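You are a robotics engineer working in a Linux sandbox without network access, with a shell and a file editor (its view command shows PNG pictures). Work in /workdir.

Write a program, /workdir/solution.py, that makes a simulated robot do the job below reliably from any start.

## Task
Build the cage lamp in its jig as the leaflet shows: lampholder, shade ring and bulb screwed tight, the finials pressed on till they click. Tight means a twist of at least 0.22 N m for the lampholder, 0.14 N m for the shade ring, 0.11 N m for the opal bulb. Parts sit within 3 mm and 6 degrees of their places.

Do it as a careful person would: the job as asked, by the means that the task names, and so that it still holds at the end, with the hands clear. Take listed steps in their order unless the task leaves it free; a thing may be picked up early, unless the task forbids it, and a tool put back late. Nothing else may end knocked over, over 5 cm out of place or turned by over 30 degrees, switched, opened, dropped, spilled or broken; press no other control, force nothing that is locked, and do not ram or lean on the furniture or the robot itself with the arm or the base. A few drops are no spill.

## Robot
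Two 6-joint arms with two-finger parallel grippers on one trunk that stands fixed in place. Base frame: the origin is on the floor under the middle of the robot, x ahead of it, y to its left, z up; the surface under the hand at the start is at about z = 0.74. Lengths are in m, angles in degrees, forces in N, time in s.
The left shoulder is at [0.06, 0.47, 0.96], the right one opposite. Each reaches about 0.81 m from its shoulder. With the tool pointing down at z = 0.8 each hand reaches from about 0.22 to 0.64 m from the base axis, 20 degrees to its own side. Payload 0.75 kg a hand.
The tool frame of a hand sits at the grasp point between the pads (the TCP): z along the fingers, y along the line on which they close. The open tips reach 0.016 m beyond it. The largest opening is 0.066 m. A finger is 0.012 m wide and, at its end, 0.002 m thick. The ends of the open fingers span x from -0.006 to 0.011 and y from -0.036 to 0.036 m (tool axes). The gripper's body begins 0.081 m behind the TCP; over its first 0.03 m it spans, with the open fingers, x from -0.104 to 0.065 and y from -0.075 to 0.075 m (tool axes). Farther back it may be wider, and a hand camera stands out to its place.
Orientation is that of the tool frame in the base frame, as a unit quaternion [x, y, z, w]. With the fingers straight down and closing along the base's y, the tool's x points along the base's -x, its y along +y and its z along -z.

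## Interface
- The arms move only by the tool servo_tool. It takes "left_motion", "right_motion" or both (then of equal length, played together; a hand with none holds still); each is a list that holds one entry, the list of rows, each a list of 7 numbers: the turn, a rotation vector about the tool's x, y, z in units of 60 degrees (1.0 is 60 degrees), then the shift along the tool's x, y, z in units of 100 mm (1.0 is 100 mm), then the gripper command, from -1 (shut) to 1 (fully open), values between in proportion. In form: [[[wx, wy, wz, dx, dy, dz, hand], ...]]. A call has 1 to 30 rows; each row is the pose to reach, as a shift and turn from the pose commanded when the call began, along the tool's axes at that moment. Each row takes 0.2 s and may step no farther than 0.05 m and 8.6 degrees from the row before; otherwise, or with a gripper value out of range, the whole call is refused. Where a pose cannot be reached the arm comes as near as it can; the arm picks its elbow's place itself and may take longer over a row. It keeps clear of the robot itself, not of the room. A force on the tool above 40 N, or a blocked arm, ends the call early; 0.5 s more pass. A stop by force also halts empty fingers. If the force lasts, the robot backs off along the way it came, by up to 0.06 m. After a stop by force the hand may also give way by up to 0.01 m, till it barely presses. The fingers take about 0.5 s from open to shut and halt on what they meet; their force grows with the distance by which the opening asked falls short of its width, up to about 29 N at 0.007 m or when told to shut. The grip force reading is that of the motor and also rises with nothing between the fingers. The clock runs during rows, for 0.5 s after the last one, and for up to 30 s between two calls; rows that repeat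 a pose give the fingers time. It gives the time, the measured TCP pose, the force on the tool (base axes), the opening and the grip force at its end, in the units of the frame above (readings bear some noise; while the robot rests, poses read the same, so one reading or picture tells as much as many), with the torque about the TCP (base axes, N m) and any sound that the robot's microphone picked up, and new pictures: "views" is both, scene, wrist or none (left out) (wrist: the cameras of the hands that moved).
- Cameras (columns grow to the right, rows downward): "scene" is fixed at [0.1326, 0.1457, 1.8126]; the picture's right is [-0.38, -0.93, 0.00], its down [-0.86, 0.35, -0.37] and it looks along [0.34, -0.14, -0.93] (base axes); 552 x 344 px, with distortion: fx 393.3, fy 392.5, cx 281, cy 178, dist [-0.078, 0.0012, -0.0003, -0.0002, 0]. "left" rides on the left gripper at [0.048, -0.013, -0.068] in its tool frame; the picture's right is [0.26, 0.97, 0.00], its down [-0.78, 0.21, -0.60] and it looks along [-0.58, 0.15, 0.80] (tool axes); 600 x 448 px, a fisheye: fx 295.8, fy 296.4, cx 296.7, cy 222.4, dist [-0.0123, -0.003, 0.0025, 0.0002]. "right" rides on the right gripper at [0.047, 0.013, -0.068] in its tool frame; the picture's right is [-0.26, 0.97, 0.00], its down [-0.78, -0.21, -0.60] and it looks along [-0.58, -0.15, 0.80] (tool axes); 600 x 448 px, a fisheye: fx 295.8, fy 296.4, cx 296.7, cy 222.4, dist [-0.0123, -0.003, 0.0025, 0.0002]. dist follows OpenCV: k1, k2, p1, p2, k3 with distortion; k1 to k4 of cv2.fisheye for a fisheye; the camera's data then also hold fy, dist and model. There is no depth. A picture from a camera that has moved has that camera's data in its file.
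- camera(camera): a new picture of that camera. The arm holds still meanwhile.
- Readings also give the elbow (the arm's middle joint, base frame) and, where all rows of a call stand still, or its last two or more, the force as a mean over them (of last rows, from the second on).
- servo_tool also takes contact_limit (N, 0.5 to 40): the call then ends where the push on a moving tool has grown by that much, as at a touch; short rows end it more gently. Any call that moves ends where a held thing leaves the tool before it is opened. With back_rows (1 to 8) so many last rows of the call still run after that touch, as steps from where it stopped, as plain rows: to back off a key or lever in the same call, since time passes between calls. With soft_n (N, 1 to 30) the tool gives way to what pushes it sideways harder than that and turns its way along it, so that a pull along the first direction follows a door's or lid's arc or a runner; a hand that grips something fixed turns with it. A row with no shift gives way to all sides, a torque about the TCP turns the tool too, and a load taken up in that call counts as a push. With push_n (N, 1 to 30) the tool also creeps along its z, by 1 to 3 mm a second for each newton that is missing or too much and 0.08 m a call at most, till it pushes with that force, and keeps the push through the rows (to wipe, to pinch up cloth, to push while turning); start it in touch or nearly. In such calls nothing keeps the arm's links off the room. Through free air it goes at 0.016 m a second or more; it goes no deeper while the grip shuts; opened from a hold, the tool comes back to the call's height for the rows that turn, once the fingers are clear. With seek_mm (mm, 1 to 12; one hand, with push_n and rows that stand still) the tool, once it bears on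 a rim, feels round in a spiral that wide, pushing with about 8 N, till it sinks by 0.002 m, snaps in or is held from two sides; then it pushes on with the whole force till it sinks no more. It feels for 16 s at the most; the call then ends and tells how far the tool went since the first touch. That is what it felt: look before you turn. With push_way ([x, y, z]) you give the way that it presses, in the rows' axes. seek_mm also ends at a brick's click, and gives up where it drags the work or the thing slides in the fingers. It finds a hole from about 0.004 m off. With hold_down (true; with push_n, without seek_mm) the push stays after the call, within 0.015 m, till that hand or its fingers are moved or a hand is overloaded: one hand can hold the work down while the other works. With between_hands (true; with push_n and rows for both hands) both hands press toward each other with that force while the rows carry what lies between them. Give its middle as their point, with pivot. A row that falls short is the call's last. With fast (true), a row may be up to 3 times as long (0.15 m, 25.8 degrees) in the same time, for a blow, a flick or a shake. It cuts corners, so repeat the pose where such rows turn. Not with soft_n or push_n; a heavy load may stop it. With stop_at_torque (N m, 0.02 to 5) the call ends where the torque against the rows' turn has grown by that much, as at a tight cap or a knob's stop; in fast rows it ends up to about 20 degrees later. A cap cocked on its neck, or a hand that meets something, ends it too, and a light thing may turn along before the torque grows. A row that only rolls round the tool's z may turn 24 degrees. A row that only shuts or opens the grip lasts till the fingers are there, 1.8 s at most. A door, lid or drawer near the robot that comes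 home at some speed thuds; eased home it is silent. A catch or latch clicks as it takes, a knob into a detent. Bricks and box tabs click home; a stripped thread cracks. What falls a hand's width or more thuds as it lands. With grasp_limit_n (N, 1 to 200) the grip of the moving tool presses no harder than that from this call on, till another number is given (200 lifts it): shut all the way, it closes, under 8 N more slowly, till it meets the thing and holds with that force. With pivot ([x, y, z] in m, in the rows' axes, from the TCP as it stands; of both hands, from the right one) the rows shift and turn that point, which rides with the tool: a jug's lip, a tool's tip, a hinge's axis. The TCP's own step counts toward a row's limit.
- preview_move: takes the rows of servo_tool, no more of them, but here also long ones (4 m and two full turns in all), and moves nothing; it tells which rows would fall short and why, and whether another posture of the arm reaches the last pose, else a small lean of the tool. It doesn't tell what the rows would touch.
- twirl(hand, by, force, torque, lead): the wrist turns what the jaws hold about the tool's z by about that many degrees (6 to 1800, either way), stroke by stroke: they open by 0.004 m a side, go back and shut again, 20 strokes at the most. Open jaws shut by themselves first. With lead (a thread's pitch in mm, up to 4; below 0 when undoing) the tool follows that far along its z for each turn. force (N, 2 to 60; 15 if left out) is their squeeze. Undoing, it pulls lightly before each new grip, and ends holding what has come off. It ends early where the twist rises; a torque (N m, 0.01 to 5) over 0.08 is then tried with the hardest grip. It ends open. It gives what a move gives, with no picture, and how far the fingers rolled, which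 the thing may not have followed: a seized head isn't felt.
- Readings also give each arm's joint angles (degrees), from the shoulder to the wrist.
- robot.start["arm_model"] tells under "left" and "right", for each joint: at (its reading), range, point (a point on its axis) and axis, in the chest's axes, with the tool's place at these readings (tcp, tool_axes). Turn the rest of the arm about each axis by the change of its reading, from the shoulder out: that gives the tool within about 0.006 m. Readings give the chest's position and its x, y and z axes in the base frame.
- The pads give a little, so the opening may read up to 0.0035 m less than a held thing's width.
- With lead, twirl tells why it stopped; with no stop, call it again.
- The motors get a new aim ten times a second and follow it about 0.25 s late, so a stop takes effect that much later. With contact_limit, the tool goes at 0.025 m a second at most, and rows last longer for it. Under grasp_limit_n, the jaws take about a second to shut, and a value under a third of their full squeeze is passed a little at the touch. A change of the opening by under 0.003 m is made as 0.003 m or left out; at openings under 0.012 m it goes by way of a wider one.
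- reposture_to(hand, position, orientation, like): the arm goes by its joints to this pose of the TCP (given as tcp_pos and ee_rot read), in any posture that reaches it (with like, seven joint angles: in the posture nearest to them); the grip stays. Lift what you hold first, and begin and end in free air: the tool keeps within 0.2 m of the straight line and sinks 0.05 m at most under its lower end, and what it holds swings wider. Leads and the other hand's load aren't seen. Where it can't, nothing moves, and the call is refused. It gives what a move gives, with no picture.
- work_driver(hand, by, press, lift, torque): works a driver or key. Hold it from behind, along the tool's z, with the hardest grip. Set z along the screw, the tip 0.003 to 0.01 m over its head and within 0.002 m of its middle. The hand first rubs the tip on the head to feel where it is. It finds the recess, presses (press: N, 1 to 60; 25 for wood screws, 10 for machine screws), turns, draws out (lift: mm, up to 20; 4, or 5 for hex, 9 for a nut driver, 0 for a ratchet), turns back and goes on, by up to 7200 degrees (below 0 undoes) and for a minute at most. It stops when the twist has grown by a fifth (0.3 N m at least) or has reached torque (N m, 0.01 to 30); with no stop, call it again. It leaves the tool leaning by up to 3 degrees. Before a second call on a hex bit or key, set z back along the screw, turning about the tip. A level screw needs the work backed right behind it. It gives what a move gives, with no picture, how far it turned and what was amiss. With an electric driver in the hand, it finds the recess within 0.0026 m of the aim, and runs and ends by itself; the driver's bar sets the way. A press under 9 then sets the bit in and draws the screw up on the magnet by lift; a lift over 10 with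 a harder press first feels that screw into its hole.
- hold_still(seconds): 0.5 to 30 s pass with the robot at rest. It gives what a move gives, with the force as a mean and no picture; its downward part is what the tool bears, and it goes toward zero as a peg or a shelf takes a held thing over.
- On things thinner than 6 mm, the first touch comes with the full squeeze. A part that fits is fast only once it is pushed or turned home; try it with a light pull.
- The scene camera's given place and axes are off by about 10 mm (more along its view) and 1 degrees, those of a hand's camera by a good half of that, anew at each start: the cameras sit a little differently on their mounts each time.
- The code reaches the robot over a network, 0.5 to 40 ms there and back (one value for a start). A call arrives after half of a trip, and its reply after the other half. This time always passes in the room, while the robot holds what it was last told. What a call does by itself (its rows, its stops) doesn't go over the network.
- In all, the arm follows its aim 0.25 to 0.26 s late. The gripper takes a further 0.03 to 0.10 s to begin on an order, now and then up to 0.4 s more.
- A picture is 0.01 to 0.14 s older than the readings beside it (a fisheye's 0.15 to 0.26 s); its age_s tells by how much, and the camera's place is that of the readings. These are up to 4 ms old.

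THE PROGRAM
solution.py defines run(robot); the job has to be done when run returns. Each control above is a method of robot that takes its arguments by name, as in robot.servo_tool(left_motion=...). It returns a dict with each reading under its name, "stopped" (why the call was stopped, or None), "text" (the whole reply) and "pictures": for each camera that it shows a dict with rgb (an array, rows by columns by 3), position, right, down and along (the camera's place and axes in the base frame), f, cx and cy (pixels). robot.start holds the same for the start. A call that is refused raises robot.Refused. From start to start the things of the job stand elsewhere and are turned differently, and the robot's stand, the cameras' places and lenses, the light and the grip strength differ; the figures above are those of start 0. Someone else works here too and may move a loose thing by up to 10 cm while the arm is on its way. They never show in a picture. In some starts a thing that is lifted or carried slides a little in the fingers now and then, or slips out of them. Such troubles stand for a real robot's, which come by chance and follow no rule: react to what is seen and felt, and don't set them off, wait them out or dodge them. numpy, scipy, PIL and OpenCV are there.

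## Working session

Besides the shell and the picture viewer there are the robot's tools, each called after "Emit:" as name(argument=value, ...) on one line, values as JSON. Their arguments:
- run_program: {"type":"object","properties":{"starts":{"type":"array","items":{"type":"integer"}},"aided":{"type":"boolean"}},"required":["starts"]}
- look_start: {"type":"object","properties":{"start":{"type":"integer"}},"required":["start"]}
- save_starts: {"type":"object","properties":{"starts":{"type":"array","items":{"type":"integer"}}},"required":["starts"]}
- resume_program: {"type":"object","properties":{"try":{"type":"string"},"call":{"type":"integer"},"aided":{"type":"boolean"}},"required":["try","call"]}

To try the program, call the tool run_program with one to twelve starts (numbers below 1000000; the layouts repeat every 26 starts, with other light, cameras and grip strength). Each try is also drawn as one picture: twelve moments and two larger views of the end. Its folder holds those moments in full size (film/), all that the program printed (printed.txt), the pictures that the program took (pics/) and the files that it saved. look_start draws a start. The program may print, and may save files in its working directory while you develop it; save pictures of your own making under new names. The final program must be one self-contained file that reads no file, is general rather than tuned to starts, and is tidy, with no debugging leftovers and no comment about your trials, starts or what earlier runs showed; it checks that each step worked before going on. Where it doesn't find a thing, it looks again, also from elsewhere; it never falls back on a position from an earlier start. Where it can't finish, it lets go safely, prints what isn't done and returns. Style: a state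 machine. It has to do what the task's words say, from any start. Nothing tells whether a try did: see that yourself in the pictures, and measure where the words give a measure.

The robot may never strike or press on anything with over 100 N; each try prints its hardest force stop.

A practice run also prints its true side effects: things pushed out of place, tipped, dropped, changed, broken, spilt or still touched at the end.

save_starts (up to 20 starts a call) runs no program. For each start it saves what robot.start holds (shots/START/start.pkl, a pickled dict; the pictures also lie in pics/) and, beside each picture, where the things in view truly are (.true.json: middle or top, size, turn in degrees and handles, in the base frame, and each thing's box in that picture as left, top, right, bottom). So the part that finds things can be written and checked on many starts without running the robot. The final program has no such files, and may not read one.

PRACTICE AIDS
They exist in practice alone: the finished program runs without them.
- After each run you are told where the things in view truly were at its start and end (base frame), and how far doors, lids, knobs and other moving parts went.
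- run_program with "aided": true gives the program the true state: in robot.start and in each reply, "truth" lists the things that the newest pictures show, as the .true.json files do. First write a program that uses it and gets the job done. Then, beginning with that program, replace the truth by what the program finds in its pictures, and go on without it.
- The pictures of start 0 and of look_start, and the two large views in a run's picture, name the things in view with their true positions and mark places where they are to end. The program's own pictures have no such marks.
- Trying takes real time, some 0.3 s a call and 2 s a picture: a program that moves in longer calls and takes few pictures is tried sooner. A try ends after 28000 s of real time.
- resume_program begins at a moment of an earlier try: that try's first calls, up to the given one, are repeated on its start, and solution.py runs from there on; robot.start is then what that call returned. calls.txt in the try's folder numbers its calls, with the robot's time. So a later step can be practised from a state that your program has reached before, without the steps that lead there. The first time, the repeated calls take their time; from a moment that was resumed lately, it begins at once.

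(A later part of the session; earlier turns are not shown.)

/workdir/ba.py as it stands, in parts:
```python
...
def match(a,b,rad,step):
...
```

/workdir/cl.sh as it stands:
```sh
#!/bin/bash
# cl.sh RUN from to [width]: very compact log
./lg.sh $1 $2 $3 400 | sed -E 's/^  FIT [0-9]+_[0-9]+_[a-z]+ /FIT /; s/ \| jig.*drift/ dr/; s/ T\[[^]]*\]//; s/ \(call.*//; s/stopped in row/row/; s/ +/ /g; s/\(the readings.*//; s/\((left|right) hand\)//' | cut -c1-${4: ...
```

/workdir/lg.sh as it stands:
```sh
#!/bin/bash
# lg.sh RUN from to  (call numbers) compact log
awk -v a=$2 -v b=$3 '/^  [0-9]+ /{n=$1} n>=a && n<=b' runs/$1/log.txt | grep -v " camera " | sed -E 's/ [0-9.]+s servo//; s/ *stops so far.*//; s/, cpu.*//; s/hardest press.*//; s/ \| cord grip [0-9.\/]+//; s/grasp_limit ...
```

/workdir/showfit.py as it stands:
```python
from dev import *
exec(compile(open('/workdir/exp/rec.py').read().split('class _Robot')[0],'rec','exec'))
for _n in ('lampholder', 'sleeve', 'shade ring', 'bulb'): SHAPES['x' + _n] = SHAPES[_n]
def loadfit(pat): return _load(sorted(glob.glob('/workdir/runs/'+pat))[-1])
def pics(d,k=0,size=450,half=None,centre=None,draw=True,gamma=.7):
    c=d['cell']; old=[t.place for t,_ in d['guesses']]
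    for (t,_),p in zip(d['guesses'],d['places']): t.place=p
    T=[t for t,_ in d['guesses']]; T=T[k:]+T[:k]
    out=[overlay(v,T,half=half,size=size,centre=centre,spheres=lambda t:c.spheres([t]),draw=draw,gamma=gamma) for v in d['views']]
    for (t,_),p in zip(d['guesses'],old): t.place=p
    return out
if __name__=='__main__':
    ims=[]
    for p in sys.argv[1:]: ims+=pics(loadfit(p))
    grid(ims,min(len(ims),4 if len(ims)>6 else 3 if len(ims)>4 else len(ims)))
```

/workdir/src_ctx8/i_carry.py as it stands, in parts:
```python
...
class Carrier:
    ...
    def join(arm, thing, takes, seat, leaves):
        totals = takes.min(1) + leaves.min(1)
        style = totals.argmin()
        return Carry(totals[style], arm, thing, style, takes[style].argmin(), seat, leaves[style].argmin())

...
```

```bash
cd /workdir; ./cl.sh 019_start51 614 804 130 | cut -c1-1300
```

```text
 614 r9 hold[2.4 0.1 -49.1][-1.3 0.2 -1.4] w22.0 F[2 3 -2] VERIFY rib FIT 2 rib 0.80/372 d[-0.2 0.1 -0.1][0.5 -0.9 -0.6] dr [0.2 -0.3 0.1 0.8 0.9 0.5] FIT 2 rib 0.26/395 d[-0.1 -0.0 1.4][-0.5 -1.4 2.9] dr [-0.0 -0.1 0.6 0.9 0.7 0.7] CHOOSE rib
PLAN hoop right cost 1.6 lean 24>23
FETCH hoop 617 r25 hold[-0.8 1.6 -51.7][-0.1 -0.3 0.0] w27.0 F[4 -1 -2] FIT 1 hoop 0.59/112 d[0.5 0.1 -0.4][-0.1 -0.0 0.2] drift [0.1 0.0 -0.4] GRASP hoop 619 r9 hold[-1.2 3.0 -1.2][-0.3 -0.2 -0.2] w27.0 F[0 1 -3] 620 r4 hold[-0.5 1.6 -0.7][-0.1 -0.2 -0.1] w27.0 F[-2 -0 -2] 621 r4 hold[-0.6 1.2 -0.8][-0.1 -0.1 0.2] w27.0 F[3 0 -4] 622 r4 hold[-0.2 1.2 -0.5][-0.4 -0.0 0.3] w27.0 F[5 0 -3] 623 r1 hold[-0.3 1.2 -0.6][-0.3 -0.1 0.3] w8.4 F[4 0 -0] 624 r8 seat[-66.0 -378.7 -206.6][0.1 0.5 61.1] w8.4 F[-3 -1 -3] BRING hoop 625 l19 w65.8 F[-2 1 -2] 626 r20 seat[77.1 -171.8 57.1][-11.4 -9.2 33.3] w8.4 F[-12 -6 -8] 627 r19 seat[-1.2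 0.2 19.7][-0.5 0.7 -0.2] w8.4 F[3 5 -2]
ALIGN hoop 629 l21 w65.8 F[-1 -1 -2] FIT 2 hoop 0.64/224 d[0.9 0.4 -4.8][-0.1 2.2 0.2] | rib 0.83/259 d[-0.0 0.2 -0.7][0.0 -0.1 1.5] | rib 0.72/103 d[-0.1 0.3 -0.3][-0 GAUGED seat[-0.8 -0.3 15.2][-0.7 2.6 -0.6] doubt [0.06 3.41] 631 l18 w65.8 F[5 -6 3] FIT 3 hoop 0.70/397 d[0.3 0.5 0.3][-0.3 0.1 0.1] | rib 0.85/311 d[-0.1 0.2 -0.5][0.1 0.1 0.1] | rib 0.80/250 d[0.1 0.1 -0.4][0.9 - GAUGED seat[-0.8 0.8 16.1][-0.9 2.7 -0.3] doubt [-0.25 0.92] 633 l13 w65.8 F[-2 6 -5] FIT 4 hoop 0.70/515 d[0.1 -0.1 -0.2][-0.0 0.1 -0.1] | rib 0.86/386 d[-0.1 0.2 -0.4][0.3 0.2 0.1] | rib 0.81/373 d[0.1 0.2 -0.4][0. GAUGED seat[-0.8 0.7 16.1][-0.9 2.8 -0.2] doubt [-0.25 0.71] PROBE hoop 635 r7 seat[-0.2 -0.9 13.9][-0.7 0.6 -0.2] w8.4 F[12 13 2] 636 r4 seat[-0.4 -1.5 20.7][-0.3 0.3 -0.3] w8.4 F[9 9 2] 637 r4 seat[-0.1 -1.3 22.5][-0.3 0.2 -0.4] w8.4 F[7 8 3] 638 r4 seat[0.1 -1.1 22.5][-0.2 0.1 -0.2] w8.4 F[6 8 0] 639 r10 seat[-0.3 0.5 8.0][0.1 -0.1 0.2] w8.4 F[6 8 0] LOWER hoop 640 r6 seat[0.1 0.6 1.7][0.3 -0.1 0.2] w8.4 F[3 3 -1] 641 r4 seat[-0.3 1.2 1.3][0.5 -0.1 0.2] w8.4 F[6 7 4] FIT 2 hoop 0.68/173 d[-0.5 -1.0 5.4][2.2 -4.4 -0.4] | rib 0.88/146 d[-0.1 -0.0 -0.5][-0.3 -0.9 -0.1] | rib 0.73/144 d[-0.0 0.4 -0. GAUGED seat[0.3 -0.7 6.6][2.8 -4.6 -0.2] doubt [-2.48 0.79] BACK_OFF hoop 644 r10 seat[-0.4 -
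ALIGN hoop 646 l22 w65.8 F[-1 1 -2] FIT 2 hoop 0.63/232 d[0.1 -1.0 -5.5][-0.8 3.7 0.4] | rib 0.79/273 d[0.1 0.1 -1.1][0.6 0.9 -0.2] | rib 0.74/115 d[-0.3 0.1 -1.4][-0 GAUGED seat[-1.0 -3.7 22.7][1.5 -0.4 0.1] doubt [0.01 3.59] 648 l13 w65.8 F[0 -1 -0] FIT 3 hoop 0.66/402 d[0.3 0.5 -0.5][-0.0 0.0 -0.0] | rib 0.83/368 d[-0.0 0.2 -1.5][0.2 0.4 -0.2] | rib 0.81/243 d[-0.2 0.1 -1.1][1 GAUGED seat[-1.0 -2.2 22.5][1.5 -0.4 0.1] doubt [0.09 0.87] 650 l20 w65.8 F[-2 6 -4] FIT 4 hoop 0.68/516 d[-0.1 0.4 0.4][-0.2 0.4 -0.2] | rib 0.85/454 d[0.0 0.2 -1.3][0.3 0.2 -0.1] | rib 0.83/407 d[-0.0 0.2 -1.2][0. GAUGED seat[-1.2 -1.2 23.3][1.4 -0.1 -0.2] doubt [-0.36 0.24] PROBE hoop 652 r15 seat[1.3 -0.4 13.0][0.3 -0.5 0.2] w8.4 F[3 3 1] BACK_OFF hoop 653 r7 seat[0.8 -1.4 24.5][0.1 -0.0 -0.0] w8.4 F[-8 -9 -8]
ALIGN hoop 655 l29 w65.8 F[0 0 -2] FIT 2 hoop 0.64/207 d[-0.8 -0.4 0.2][0.3 0.1 -0.2] | rib 0.86/247 d[0.1 0.1 -0.2][-0.3 -0.1 0.3] | rib 0.81/143 d[-0.1 0.1 -0.1][- GAUGED seat[0.4 -1.7 26.0][0.7 0.0 -0.3] doubt [-0.30 3.22] 657 l14 w65.8 F[6 -6 2] FIT 3 hoop 0.70/373 d[-0.0 0.9 0.8][0.1 0.0 0.3] | rib 0.85/304 d[0.1 0.1 -0.2][0.1 0.2 0.0] | rib 0.83/269 d[0.0 0.1 -0.1][0.4 0. GAUGED seat[0.4 -0.8 26.9][0.8 0.1 -0.0] doubt [-0.21 0.95] 659 l15 w65.8 F[-3 7 -4] FIT 4 hoop 0.71/513 d[-0.2 -0.0 -0.2][-0.3 0.1 -0.1] | rib 0.86/359 d[0.1 0.1 -0.3][0.1 0.0 0.2] | rib 0.84/413 d[0.1 0.3 -0.3][0. GAUGED seat[0.4 -0.9 26.8][0.7 0.2 -0.2] doubt [-0.24 0.51] PROBE hoop 661 r4 seat[1.0 -0.6 24.3][-0.0 -0.1 0.0] w8.4 F[5 6 0] 662 r4 seat[1.6 -0.5 22.4][-0.0 -0.2 -0.2] w8.4 F[4 5 -0] 663 r4 seat[0.5 -1.1 21.9][-0.2 0.1 -0.1] w8.4 F[1 1 -3] 664 r4 seat[0.4 -0.3 23.6][0.1 0.1 -0.2] w8.4 F[2 2 -1] 665 r10 seat[0.1 -0.1 4.1][-0.2 0.2 -0.2] w8.4 F[6 7 -1] LOWER hoop 666 r7 seat[0.5 -0.8 1.2][0.3 -0.5 -0.2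] w8.4 F[-2 -1 -1] FIT 2 hoop 0.66/158 d[0.7 0.5 -0.8][0.6 0.1 0.1] | rib 0.89/122 d[-0.1 -0.1 -0.8][0.0 -0.7 0.2] | rib 0.79/160 d[-0.2 0.3 -0.2][-0 GAUGED seat[2.2 -0.4 0.4][0.7 -0.3 0.3] doubt [-1.72 1.56] RELEASE hoop 669 r1 hold[0.8 -1.8 -2.6][-2.0 -1.8 -0.8] w27.5 F[0 1 -1] 670 r7 hold[2.8 -
PLAN finial left cost 1.0 lean 40>40
FETCH finial 673 l26 hold[0.3 0.5 -49.8][-0.1 -0.1 -0.1] w32.8 F[-2 2 -1] FIT 1 finial 0.83/67 d[-0.0 0.1 0.0][0.0 0.0 0.0] drift [-0.0 0.0 0.4] GRASP finial 675 l16 hold[-1.7 0.3 -0.4][0.1 -0.0 -0.2] w32.8 F[11 -6 -4] 676 l1 hold[-1.8 -0.0 -0.5][0.1 -0.0 -0.2] w13.9 F[11 -6 0] 677 l7 seat[172.5 170.9 -221.6][0.7 -0.2 45.7] w13.9 F[-1 1 -0] BRING finial 678 l21 seat[-0.0 -0.3 17.0][0.4 0.3 0.0] w13.9 F[10 -7 2]
ALIGN finial 680 r27 w66.1 F[5 6 1] FIT 2 finial 0.85/99 d[-0.5 1.1 -4.0][0.6 0.3 -0.0] | rib 0.80/146 d[0.0 -0.1 -2.9][-0.1 0.1 0.1] dr [0.8 -0.3 2.5 -0.9 -0.2 4.7] GAUGED seat[-0.5 0.8 17.0][1.0 0.3 0.1] doubt [-0.44 0.68] 682 r10 w66.1 F[1 -0 -1] FIT 3 finial 0.82/148 d[0.4 0.2 -0.0][-1.0 -0.4 0.0] | rib 0.83/281 d[-0.0 0.1 -2.9][-0.3 0.0 -0.4] dr [0.8 -0.9 2.1 -0.6 0.0 4.1 GAUGED seat[-0.7 0.2 17.6][0.2 -0.3 0.4] doubt [-0.31 0.54] 684 r18 w66.1 F[-2 -7 -3] FIT 4 finial 0.79/180 d[-0.2 -0.6 -0.3][-0.1 0.8 -0.0] | rib 0.84/379 d[0.1 0.1 -2.9][0.4 -0.2 -0.0] dr [1.0 -0.5 1.7 -0.6 0.4 3.7 GAUGED seat[-0.6 0.8 17.9][-0.3 0.6 0.4] doubt [-0.31 0.49] PROBE finial 686 l10 seat[0.9 0.6 5.7][0.2 -0.3 0.2] w13.9 F[2 -1 1] PRESS finial 687 l10 seat[-0.2 1.7 -1.3][0.5 1.1 0.5] w13.9 F[2 -3 -1] heard: snap LEAVE finial 688 l1 w32.8 F[12 -9 1] 689 l8 w32.8 F[0 -0 0] CHOOSE
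PLAN finial right cost 1.1 lean 36>36
FETCH finial 690 r19 hold[-201.7 4.9 -119.3][3.3 16.8 17.2] w33.1 F[-0 2 4] 691 r18 hold[0.9 -1.8 -50.8][0.2 0.1 -0.2] w33.1 F[2 2 -1] FIT 1 finial 0.78/67 d[1.6 1.7 0.0][0.0 0.0 0.0] drift [0.4 0.4 0.7] GRASP finial 693 r9 hold[-1.3 -3.2 -1.8][0.5 0.2 -0.2] w33.1 F[1 1 -1] 694 r4 hold[-0.3 0.5 -0.6][-0.1 0.2 0.0] w33.1 F[-0 -0 -2] 695 r1 hold[-0.2 0.4 -0.7][-0.1 0.2 -0.1] w13.9 F[0 0 -1] 696 r8 seat[-252.7 -36.8 -219.5][-0.2 -1.0 90.4] w13.9 F[0 1 0] BRING finial 697 r22 seat[-200.0 -41.8 111.9][8.3 -9.5 69.6] w13.9 F[-0 0 -5] 698 r22 seat[-0.8 -0.2 19.4][-0.3 0.3 0.4] w13.9 F[-6 -6 -6]
ALIGN finial 700 l1 w65.8 F[1 -3 1] FIT 2 finial 0.86/93 d[-0.2 -0.5 -2.8][-0.4 0.5 0.0] | rib 0.69/149 d[-0.0 0.1 -1.2][1.1 -0.3 1.8] dr [0.0 0.4 2.9 -0.0 0.6 3.2] GAUGED seat[-1.1 1.5 17.6][-1.9 1.0 -1.5] doubt [-0.60 -0.50] 702 l18 w65.8 F[-2 5 -5] FIT 3 finial 0.86/122 d[0.6 0.7 -0.1][0.1 0.3 -0.0] | rib 0.84/210 d[0.1 0.1 -3.0][-0.9 1.1 -2.2] dr [-0.2 0.1 2.4 -0.2 -0.9 2.6 - GAUGED seat[-3.2 0.3 20.0][-0.8 0.3 0.6] doubt [-0.55 -0.43] 704 l16 w65.8 F[1 1 -2] FIT 4 finial 0.85/158 d[-0.1 -0.2 -0.2][0.1 0.3 -0.0] | rib 0.85/287 d[0.2 0.1 -3.2][-0.3 0.2 -0.4] dr [-0.2 0.3 2.2 -0.2 -1.0 2.4 GAUGED seat[-3.5 0.2 20.4][-0.5 0.4 1.0] doubt [-0.49 -0.38] PROBE finial 706 r4 seat[0.4 -0.3 20.7][0.2 0.0 0.0] w13.9 F[7 8 5] 707 r11 seat[-0.2 0.6 3.0][0.3 0.0 0.1] w13.9 F[8 8 2] PRESS finial 708 r10 seat[1.8 -3.2 -0.6][-0.4 0.6 -0.4] w13.9 F[-1 -1 -2] heard: snap LEAVE finial 709 r1 w32.8 F[6 6 2] 710 r8 w32.8 F[9 8 4] CHOOSE
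PLAN finial left cost 0.2 lean 24>24
FETCH finial 711 l24 hold[-0.7 -0.7 -51.3][0.4 -0.1 -0.1] w32.8 F[1 0 -1] FIT 1 finial 0.84/61 d[-0.5 0.1 0.0][0.0 0.0 0.0] drift [-0.1 0.0 0.3] GRASP finial 713 l10 hold[0.3 -1.0 -0.3][-0.1 0.2 0.1] w32.8 F[1 -1 -2] 714 l1 hold[0.2 -1.6 -0.4][0.1 0.1 -0.2] w13.9 F[4 -0 -0] 715 l8 seat[98.6 420.3 -221.9][0.8 0.8 76.1] w13.9 F[0 -1 -1] BRING finial 716 l24 seat[-1.0 0.8 15.8][0.4 0.5 0.1] w13.9 F[0 -0 -2]
ALIGN finial 718 r9 w65.8 F[2 3 -2] FIT 2 finial 0.87/89 d[-0.1 1.1 -2.8][0.3 0.7 -0.0] | rib 0.77/289 d[0.1 -0.2 -2.6][-0.3 0.0 -0.9] dr [-1.1 0.4 3.3 -1.1 -0.2 3.0] GAUGED seat[-1.9 2.2 15.6][0.6 1.2 1.0] doubt [-0.55 0.24] 720 r12 w65.8 F[-1 -2 -2] FIT 3 finial 0.83/122 d[-0.2 0.3 0.0][-0.0 0.4 -0.0] | rib 0.79/415 d[0.2 -0.0 -2.2][-0.0 0.2 0.1] dr [-1.0 0.3 2.9 -0.8 0.4 2.6 - GAUGED seat[-2.0 2.3 15.6][0.5 1.5 0.9] doubt [-0.47 0.17] PROBE finial 722 l5 seat[-0.5 0.6 18.2][0.1 0.1 0.1] w13.9 F[-2 2 -3] 723 l10 seat[-0.3 -0.3 4.7][-0.3 -0.1 -0.0] w13.9 F[-3 3 -3] PRESS finial 724 l10 seat[1.4 1.8 -0.6][0.3 0.5 0.2] w13.9 F[10 -9 3] heard: snap LEAVE finial 725 l1 w32.8 F[6 -5 -0] 726 l7 w32.8 F[-1 1 -3] CHOOSE
PLAN finial right cost 0.1 lean 24>24
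FETCH finial 727 r14 hold[2.3 1.8 -49.0][-0.1 0.5 -0.0] w32.8 F[-1 -2 -2] FIT 1 finial 0.83/61 d[-0.7 1.1 0.0][0.0 0.0 0.0] drift [-0.2 0.3 0.2] GRASP finial 729 r11 hold[0.3 1.5 0.5][-0.3 0.3 -0.2] w32.8 F[-1 0 -3] 730 r4 hold[-0.8 0.1 -1.7][0.1 -0.1 0.2] w32.8 F[0 -1 -1] 731 r1 hold[-0.9 -0.3 -1.4][-0.2 -0.2 -0.1] w13.9 F[-1 -3 0] 732 r7 seat[-163.6 157.9 -224.4][-0.5 0.3 15.9] w13.9 F[4 10 -1] BRING finial 733 r27 seat[-0.7 -1.9 20.9][-0.3 0.2 0.1] w13.9 F[-6 -6 -5]
ALIGN finial 735 l7 w65.8 F[-0 0 -4] FIT 2 finial 0.86/89 d[0.2 0.2 -2.0][-0.0 -0.4 -0.0] | rib 0.74/314 d[0.1 0.3 -2.0][0.0 0.8 -1.0] dr [-0.8 -0.5 2.6 -0.5 0.4 2.9] GAUGED seat[-1.7 -1.2 21.2][-0.3 -0.8 1.0] doubt [-0.62 -0.43] 737 l13 w65.8 F[-4 3 -3] FIT 3 finial 0.87/125 d[0.0 -0.1 -0.5][-0.9 0.5 -0.0] | rib 0.77/392 d[0.2 0.3 -2.8][-0.1 -0.0 0.4] dr [-0.6 -0.4 2.7 -0.6 0.4 3.4 GAUGED seat[-1.5 -1.1 21.6][-1.2 -0.1 0.6] doubt [-0.52 -0.40] 739 l26 w65.8 F[-0 -2 0] FIT 4 finial 0.84/166 d[-0.2 -0.2 0.4][-0.3 0.8 -0.0] | rib 0.78/552 d[0.1 0.6 -1.8][0.0 0.0 0.1] dr [-0.7 -0.4 2.3 -0.5 0.5 2.8 - GAUGED seat[-1.5 -0.9 21.3][-1.6 0.8 0.5] doubt [-0.46 -0.31] PROBE finial 741 r6 seat[-1.5 -0.4 15.5][-0.1 0.3 0.5] w13.9 F[-5 -5 -6] 742 r4 seat[0.1 -0.2 18.9][0.2 -0.2 0.1] w13.9 F[2 2 1] 743 r9 seat[0.4 0.3 1.7][-0.0 0.0 0.0] w13.9 F[3 3 1] PRESS finial 744 r10 seat[2.2 -1.2 -0.4][-0.1 0.3 -0.3] w13.9 F[6 5 3] heard: snap LEAVE finial 745 r1 w32.8 F[2 3 0] 746 r7 w32.8 F[8 8 4] CHOOSE
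PLAN finial left cost 0.9 lean 40>40
FETCH finial 747 l17 hold[7.4 -92.1 -199.5][-7.3 -26.8 -21.5] w32.8 F[2 -2 2] 748 l16 hold[-1.4 0.2 -52.9][0.0 -0.5 -0.2] w32.8 F[-2 1 -2] FIT 1 finial 0.72/39 d[0.1 0.0 0.0][0.0 0.0 0.0] drift [0.0 0.0 0.1] GRASP finial 750 l10 hold[-2.4 1.1 -2.0][-0.2 -0.6 -0.1] w32.8 F[0 1 -4] 751 l4 hold[-1.6 0.7 -1.8][-0.1 -0.4 -0.1] w32.8 F[-1 -0 -4] 752 l4 hold[-0.9 0.6 -1.2][-0.0 -0.3 -0.1] w32.8 F[3 -3 -4] 753 l4 hold[-0.7 0.4 -0.6][0.0 -0.3 0.0] w32.8 F[2 -2 -4] 754 l1 hold[-1.1 0.5 -0.7][0.0 -0.3 0.0] w13.9 F[3 -1 0] 755 l8 seat[-101.6 401.1 -222.5][1.5 -0.3 -134.0] w13.9 F[4 -2 -2] BRING finial 756 r21 w32.8 F[-1 -1 -1] 757 l18 seat[14.7 134.6 79.5][-6.4 -22.7 -48.3] w13.9 F[1 -1 -5] 758 l18 seat[0.2 1.2 17.9][0.5 0.3 0.2] w13.9 F[-4 4 -4]
ALIGN finial 760 r25 w65.8 F[10 6 5] FIT 2 finial 0.78/88 d[-0.4 0.8 0.2][0.1 -0.4 -0.0] | rib 0.84/167 d[-0.1 -0.2 -0.4][-0.0 -0.4 1.2] dr [0.3 0.4 0.7 -0.4 0.3 -0.7] GAUGED seat[1.1 3.0 20.0][0.5 0.3 -1.1] doubt [-0.56 1.27] 762 r28 w65.8 F[-0 -4 -2] FIT 3 finial 0.80/127 d[-0.5 0.1 0.5][-0.1 -0.0 -0.0] | rib 0.68/333 d[-0.1 -0.2 -0.1][0.6 0.0 -1.3] dr [0.5 0.4 0.4 -0.3 0.7 -1.8 GAUGED seat[1.3 3.3 20.8][-0.1 0.2 0.2] doubt [-0.23 0.48] PROBE finial 764 l4 seat[-0.3 1.5 16.1][0.4 0.1 -0.1] w13.9 F[-2 2 -3] 765 l4 seat[-0.4 1.9 16.1][0.4 0.1 -0.3] w13.9 F[0 -0 -2] 766 l4 seat[0.5 0.4 17.1][0.2 -0.3 -0.3] w13.9 F[4 -4 2] 767 l9 seat[0.7 0.7 4.7][0.1 -0.3 -0.0] w13.9 F[-1 -0 -3] PRESS finial 768 l10 seat[-2.6 -2.1 -0.0][0.4 0.3 -0.4] w13.9 F[8 -8 2] heard: snap LEAVE finial 769 l1 w32.8 F[6 -7 1] 770 l7 w32.8 F[-3 4 -4] CHOOSE
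PLAN finial left cost 0.5 lean 24>24
FETCH finial 771 l28 hold[-0.2 -0.5 -52.0][-0.1 -0.5 0.2] w32.8 F[-1 1 -2] FIT 1 finial 0.04/48 d[-0.8 0.2 0.0][0.0 0.0 0.0] drift [-0.2 0.1 -0.0]
SETBACK the finial is not where it was
RECOVER finial SEARCH finial 773 l18 w65.8 F[2 -3 -2] 775 l23 w65.8 F[0 -0 -2] 777 l15 w65.8 F[1 -3 -0] TIDY CHOOSE
PLAN finial left cost 0.5 lean 24>24
FETCH finial 779 l17 hold[0.3 0.1 -49.8][-0.2 0.1 0.2] w32.8 F[-3 2 -2] FIT 1 finial 0.68/48 d[-0.7 -0.2 0.0][0.0 0.0 0.0] drift [-0.2 -0.0 -0.1] GRASP finial 781 l9 hold[-1.3 -1.3 -0.5][-0.2 -0.1 0.3] w32.8 F[-0 -1 -2] 782 l4 hold[-1.4 -0.5 -1.4][-0.1 -0.4 0.1] w32.8 F[5 -5 -3] 783 l4 hold[-0.6 0.4 -0.0][-0.0 -0.0 -0.1] w32.8 F[-3 2 -2] 784 l1 hold[-1.0 -0.6 0.1][-0.0 -0.1 -0.3] w13.9 F[4 -2 0] 785 l8 seat[-81.3 225.6 -221.1][2.9 -0.0 -118.3] w13.9 F[2 -2 -0] BRING finial 786 l19 seat[-34.1 116.8 -57.3][11.3 -8.5 -63.6] w13.9 F[-6 5 -2] 787 l19 seat[-2.3 1.4 18.3][0.4 0.3 -0.2] w13.9 F[-7 6 -6]
ALIGN finial 789 r8 w65.8 F[1 -1 -1] FIT 2 finial 0.80/75 d[0.7 1.5 -0.3][0.5 0.0 0.0] | rib 0.74/228 d[-0.1 0.1 -0.1][0.2 0.7 0.6] dr [-0.3 0.4 3.1 0.4 -0.1 1.9] GAUGED seat[-3.7 2.8 18.6][0.7 -0.5 -0.6] doubt [-0.67 -0.42] 791 r12 w65.8 F[2 2 1] FIT 3 finial 0.83/128 d[-0.4 0.1 -0.5][-0.3 0.1 -0.0] | rib 0.75/389 d[0.1 0.0 -0.7][-0.0 0.1 -0.3] dr [-0.3 0.4 3.0 0.7 0.1 1.7 - GAUGED seat[-4.3 2.5 19.4][0.3 -0.5 -0.4] doubt [-0.55 -0.52] 793 r19 w65.8 F[-0 -5 -4] FIT 4 finial 0.83/160 d[-0.3 0.2 -0.1][0.4 0.3 0.0] | rib 0.73/565 d[-0.1 0.1 -0.6][0.0 -0.1 -0.3] dr [-0.1 0.2 3.1 1.2 0.0 1.3 0. GAUGED seat[-4.3 2.6 19.7][0.7 -0.2 -0.1] doubt [-0.50 -0.32] PROBE finial 795 l4 seat[-0.3 1.5 16.5][0.3 0.3 0.5] w13.9 F[1 0 -0] 796 l4 seat[-0.0 1.2 17.0][0.2 -0.1 -0.0] w13.9 F[9 -9 4] 797 l9 seat[0.8 0.0 4.9][0.0 -0.0 -0.0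] w13.9 F[-0 -1 0] PRESS finial 798 l10 seat[-1.5 -1.0 0.1][0.4 0.4 -0.1] w13.9 F[0 0 -0] 799 l16 seat[-1.9 -1.3 -2.9][0.4 0.7 0.0] w13.9 F[12 -9 5] heard: snap LEAVE finial 800 l1 w32.8 F[9 -8 3] 801 l7 w32.8 F[3 -2 2] CHOOSE FINISH 802 l27 w32.8 F[0 1 0] 803 r16 w65.8 F[8 5 2] 804 r15 w65.8 F[-1 0 -2] 
```

```bash
cd /workdir; cat exp/sf.py; cat exp/ld.py; cat sub.py; cat exp/pm.sh; cat mock.py | head -120
```

```text
import sys; sys.path.insert(0,'/workdir')
from showfit import *
def dpics(d,half,size=420,drift=True,extra=(),centre=None,k=0):
    c=d['cell']; T=[t for t,_ in d['guesses']]; old=[t.place for t in T]; X=[t for t in c.things if t.name in extra and t not in T]; xo=[t.place for t in X]; out=[]
    for v,dr in zip(d['views'],d['drifts']):
        for t,p in zip(T+X,list(d['places'])+xo): t.place=shifted(p,dr*drift)
        out.append(overlay(v,T[k:]+T[:k]+X,half=half,size=size,centre=centre,spheres=lambda t:c.spheres([t])))
    for t,p in zip(T+X,old+xo): t.place=p
    return out
if __name__=='__main__':
    half=int(sys.argv[1]); ims=[]
    for p in sys.argv[2:]: ims+=dpics(loadfit(p),half)
    grid(ims,3 if len(ims)>4 or len(ims)==3 else 2)
import sys; sys.path.insert(0,'/workdir')
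from dev import *
import pickle as _pk
class _U(_pk.Unpickler):
    def persistent_load(s,p): return globals()[p[1]] if p[0]=='c' else None
def _vset(s,d): s.__dict__.update(d); s.rgb=np.asarray(s.picture['rgb'],np.float32)
View.__setstate__=_vset
def ck(pat):
    f=sorted(glob.glob('/workdir/runs/'+pat))[-1]
    return _U(open(f,'rb')).load()
def sub(f,*pairs):
    f='/workdir/'+f; s=open(f).read()
    for a,b in zip(pairs[::2],pairs[1::2]):
        assert s.count(a)==1,(f,a,s.count(a)); s=s.replace(a,b)
    open(f,'w').write(s)
#!/bin/bash
# mock on many layouts, two at a time
cd /workdir; export OMP_NUM_THREADS=1; mkdir -p v/mock; for n in "$@"; do echo $n; done | xargs -P 2 -I{} sh -c 'timeout 900 python mock.py {} > v/mock/{}.txt 2>&1'; for n in "$@"; do cat v/mock/$n.txt; done
from dev import *
import traceback
class Robot:
    """kinematic stand-in: the arms follow their aims exactly"""
    def __init__(s):
        s.t=0; s.calls=0; s.pics=0; s.cmd={k:forward(k,posture(k,*PARK)) for k in SIDES}; s.w={k:.066 for k in SIDES}; s.job=None
        s.start=s.reply(); s.start['pictures']={k:s.pic(k) for k in SIDES}
    def mount(s,k):
        g=SIDES[k]; return pose([.048,.013*g,-.068],Rotation.from_matrix(np.array([[-.26*g,.97,0],[-.78,-.21*g,-.6],[-.58,-.15*g,.8]]).T).as_matrix())
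    def now(s,k):
        q=backward(k,s.cmd[k]); 
        if s.job: a=[a for a in s.job.cell.arms if a.side==k][0]; q=2*q-a.led(q)
        return forward(k,q)
    def pic(s,k):
        c=s.now(k)@s.mount(k)
        return dict(position=c[:3,3],right=c[:3,0],down=c[:3,1],along=c[:3,2],f=295.8,fy=296.4,cx=296.7,cy=222.4,dist=[-.0123,-.003,.0025,.0002],rgb=np.zeros((448,600,3),np.uint8))
    def reply(s):
        r=dict(stopped=None,text='click',time_s=s.t); s.calls+=1
        for k in SIDES:
            t=s.now(k); r.update({k+'_tcp_pos':t[:3,3],k+'_ee_rot':Rotation.from_matrix(t[:3,:3]).as_quat(),k+'_width':s.w[k],k+'_ft_force':[0,0,0],k+'_torque':[0,0,0]})
        return r
    def camera(s,camera): s.pics+=1; return dict(pictures={camera:s.pic(camera)})
    def reposture_to(s,hand,position,orientation,like): s.cmd[hand]=pose(position,Rotation.from_quat(orientation).as_matrix()); s.t+=.8; return s.reply()
    def servo_tool(s,**k):
        for side in SIDES:
            if side+'_motion' in k:
                rows=np.array(k[side+'_motion'][0]); assert len(rows)<=30 and np.isfinite(rows).all(); r=rows[-1]
                s.cmd[side]=s.cmd[side]@pose(r[3:6]*.1,turn(r[:3]*rad(60))); s.t+=.2*len(rows)+.5
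                w=(r[6]+1)/2*.066
                if 'stop_at_torque' in k: s.job.turner.twist=9; s.job.turner.turns=4
                s.w[side]=w if w>0 else (s.w[side] if s.shut.get(side) else s.job.carry.width-.001); s.shut[side]=w==0
        return s.reply()
    shut={}
    class Refused(Exception): pass
class FakeFit:
    def __init__(s,guesses,views):
        s.places={t:t.place for g in guesses for t in g.things}; s.support={t:.8 for t in s.places}; s.drifts=np.zeros((len(views),3))
    def doubt(s,*a): return np.array([.0003,0,0])
Cell.measure=lambda s,g,v,*a:FakeFit(g,v)
import dev
_route=dev.route; STATS=[]
def _r(arm,goal,ob,margin=0.022):
    t=time.time(); p=_route(arm,goal,ob,margin)
    STATS.append((time.time()-t,margin,-1 if p is None else len(p),0 if p is None else travel(np.vstack([arm.q,p])[1:],np.vstack([arm.q,p])[:-1]).sum()/max(.05,travel(arm.q,goal)))); return p
dev.route=_r
def mock(n,verbose=True,hook=None):
    r=Robot(); job=Job(r); r.job=job; c=job.cell
    c.things=[Thing(a,b) for a,b in pickle.load(open('/workdir/shots/%d/found.pkl'%n,'rb'))]; c.floor=TABLE
    for a,e in zip(c.arms,pickle.load(open('/workdir/shots/%d/errors.pkl'%n,'rb'))): a.linkage.errors=e
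    for a in c.arms: a.read(r.reply()); a.take_aim()
    state=job.tidy; t0=time.time(); line=''
    while state:
        t1=time.time(); name=state.__name__
        try: state=state()
        except Setback as e:
            print(n,'SETBACK in',name,e); break
        if verbose and name in('choose','tidy') and state==job.fetch:
            def d(k):
                a=k.thing.place@k.hold; b=k.goal@k.hold
                return '%s%.1f(%d>%d)'%(k.arm.side[0],k.cost,np.degrees(np.arccos(-.99999*a[2,2])),np.degrees(np.arccos(-.99999*b[2,2])))
            line+=' %s:%s%s'%(job.carry.thing.name[:4],'+'.join(d(k) for k in job.carries),'' if job.carries[-1].seat.base else '*')
        if hook: hook(job,name)
        if time.time()-t1>4: line+=' [%s %.0fs]'%(name,time.time()-t1)
    print(n,c.jig.place[:2,3],'cpu %.0f sim %.0f calls %d pics %d'%(time.time()-t0,r.t,r.calls,r.pics),line,flush=True)
    print('   routes %d, %.0fs, slow:'%(len(STATS),sum(s[0] for s in STATS)),' '.join('%.0fs/%g/%d/%.1f'%s for s in STATS if s[0]>1.5 or s[2]<0)); STATS.clear()
    return job
if __name__=='__main__':
    for n in sys.argv[1:]: mock(int(n))
```

```bash
cd /workdir; cat > exp/sup.py <<'E'
import re,glob,collections,sys
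S=collections.defaultdict(list)
for f in sorted(glob.glob('/workdir/runs/01[789]*/log.txt')+glob.glob('/workdir/runs/02*/log.txt')):
    st=None
    for l in open(f):
        if re.match('[A-Z]',l): st=l.split()[0]; first=True
        m=re.match(r'  FIT \S+ (\d) ([a-z ]+) ([\d.]+)/(\d+)',l)
        if m and (st in('ALIGN','LOWER','VERIFY') and first or st=='FETCH'):
            S[m[2],st+('2' if st=='FETCH' and m[1]=='2' else '')].append(float(m[3])); first=False
for k in sorted(S):
    x=sorted(S[k]); print(k,len(x),' '.join('%d'%round(100*v) for v in (x if len(x)<22 else x[:14])),'' if len(x)<22 else '... med %d'%(100*x[len(x)//2]))
E
python exp/sup.py
```

```text
('bulb', 'ALIGN') 11 30 36 38 41 45 48 48 53 53 55 61 
('bulb', 'FETCH') 8 58 78 78 79 79 81 83 83 
('bulb', 'FETCH2') 1 42 
('collar', 'ALIGN') 12 74 74 75 77 78 79 80 81 81 82 83 87 
('collar', 'FETCH') 14 9 9 75 79 79 81 81 85 88 89 89 90 91 91 
('collar', 'VERIFY') 12 83 83 84 87 87 87 87 88 90 90 91 91 
('cord grip', 'ALIGN') 16 54 63 64 68 68 68 68 68 69 70 70 71 73 75 80 82 
('cord grip', 'FETCH') 12 56 56 56 58 58 58 60 60 65 66 67 67 
('cord grip', 'VERIFY') 12 64 68 70 70 72 73 73 73 74 77 77 80 
('finial', 'ALIGN') 64 30 34 43 52 54 55 55 57 60 63 68 68 68 72 ... med 81
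('finial', 'FETCH') 59 4 4 15 22 60 60 63 64 64 65 66 68 68 69 ... med 76
('hoop', 'ALIGN') 14 59 59 63 64 64 68 69 70 72 73 73 73 80 81 
('hoop', 'FETCH') 10 50 59 59 67 67 68 69 69 71 71 
('hoop', 'LOWER') 11 56 60 64 65 66 67 68 68 68 71 71 
('hoop', 'VERIFY') 10 52 59 65 66 67 69 69 69 70 74 
('hub', 'ALIGN') 12 71 74 74 74 78 80 82 84 84 84 85 88 
('hub', 'FETCH') 14 10 77 78 78 80 81 82 83 85 86 86 86 89 89 
('hub', 'VERIFY') 12 82 83 83 83 84 84 84 84 85 85 86 86 
('lampholder', 'ALIGN') 8 66 67 68 68 70 70 76 80 
('lampholder', 'FETCH') 8 72 73 76 78 80 84 86 90 
('rib', 'ALIGN') 107 42 59 60 62 63 66 67 67 67 70 70 70 71 72 ... med 77
('rib', 'FETCH') 74 34 70 71 73 73 73 73 74 74 75 75 76 76 77 ... med 83
('rib', 'FETCH2') 50 41 41 42 48 49 64 70 70 70 71 73 74 74 74 ... med 77
('rib', 'LOWER') 50 59 61 62 64 68 68 69 69 69 70 70 70 71 72 ... med 75
('rib', 'VERIFY') 71 67 70 70 70 70 72 72 73 74 74 74 74 74 74 ... med 80
('shade ring', 'ALIGN') 8 76 77 77 77 78 78 80 83 
('shade ring', 'FETCH') 8 75 76 77 79 79 83 83 85 
('sleeve', 'ALIGN') 8 65 65 69 69 73 74 75 77 
('sleeve', 'FETCH') 8 62 64 65 66 70 71 78 79 
('sleeve', 'VERIFY') 8 35 43 54 55 62 62 64 69 
```

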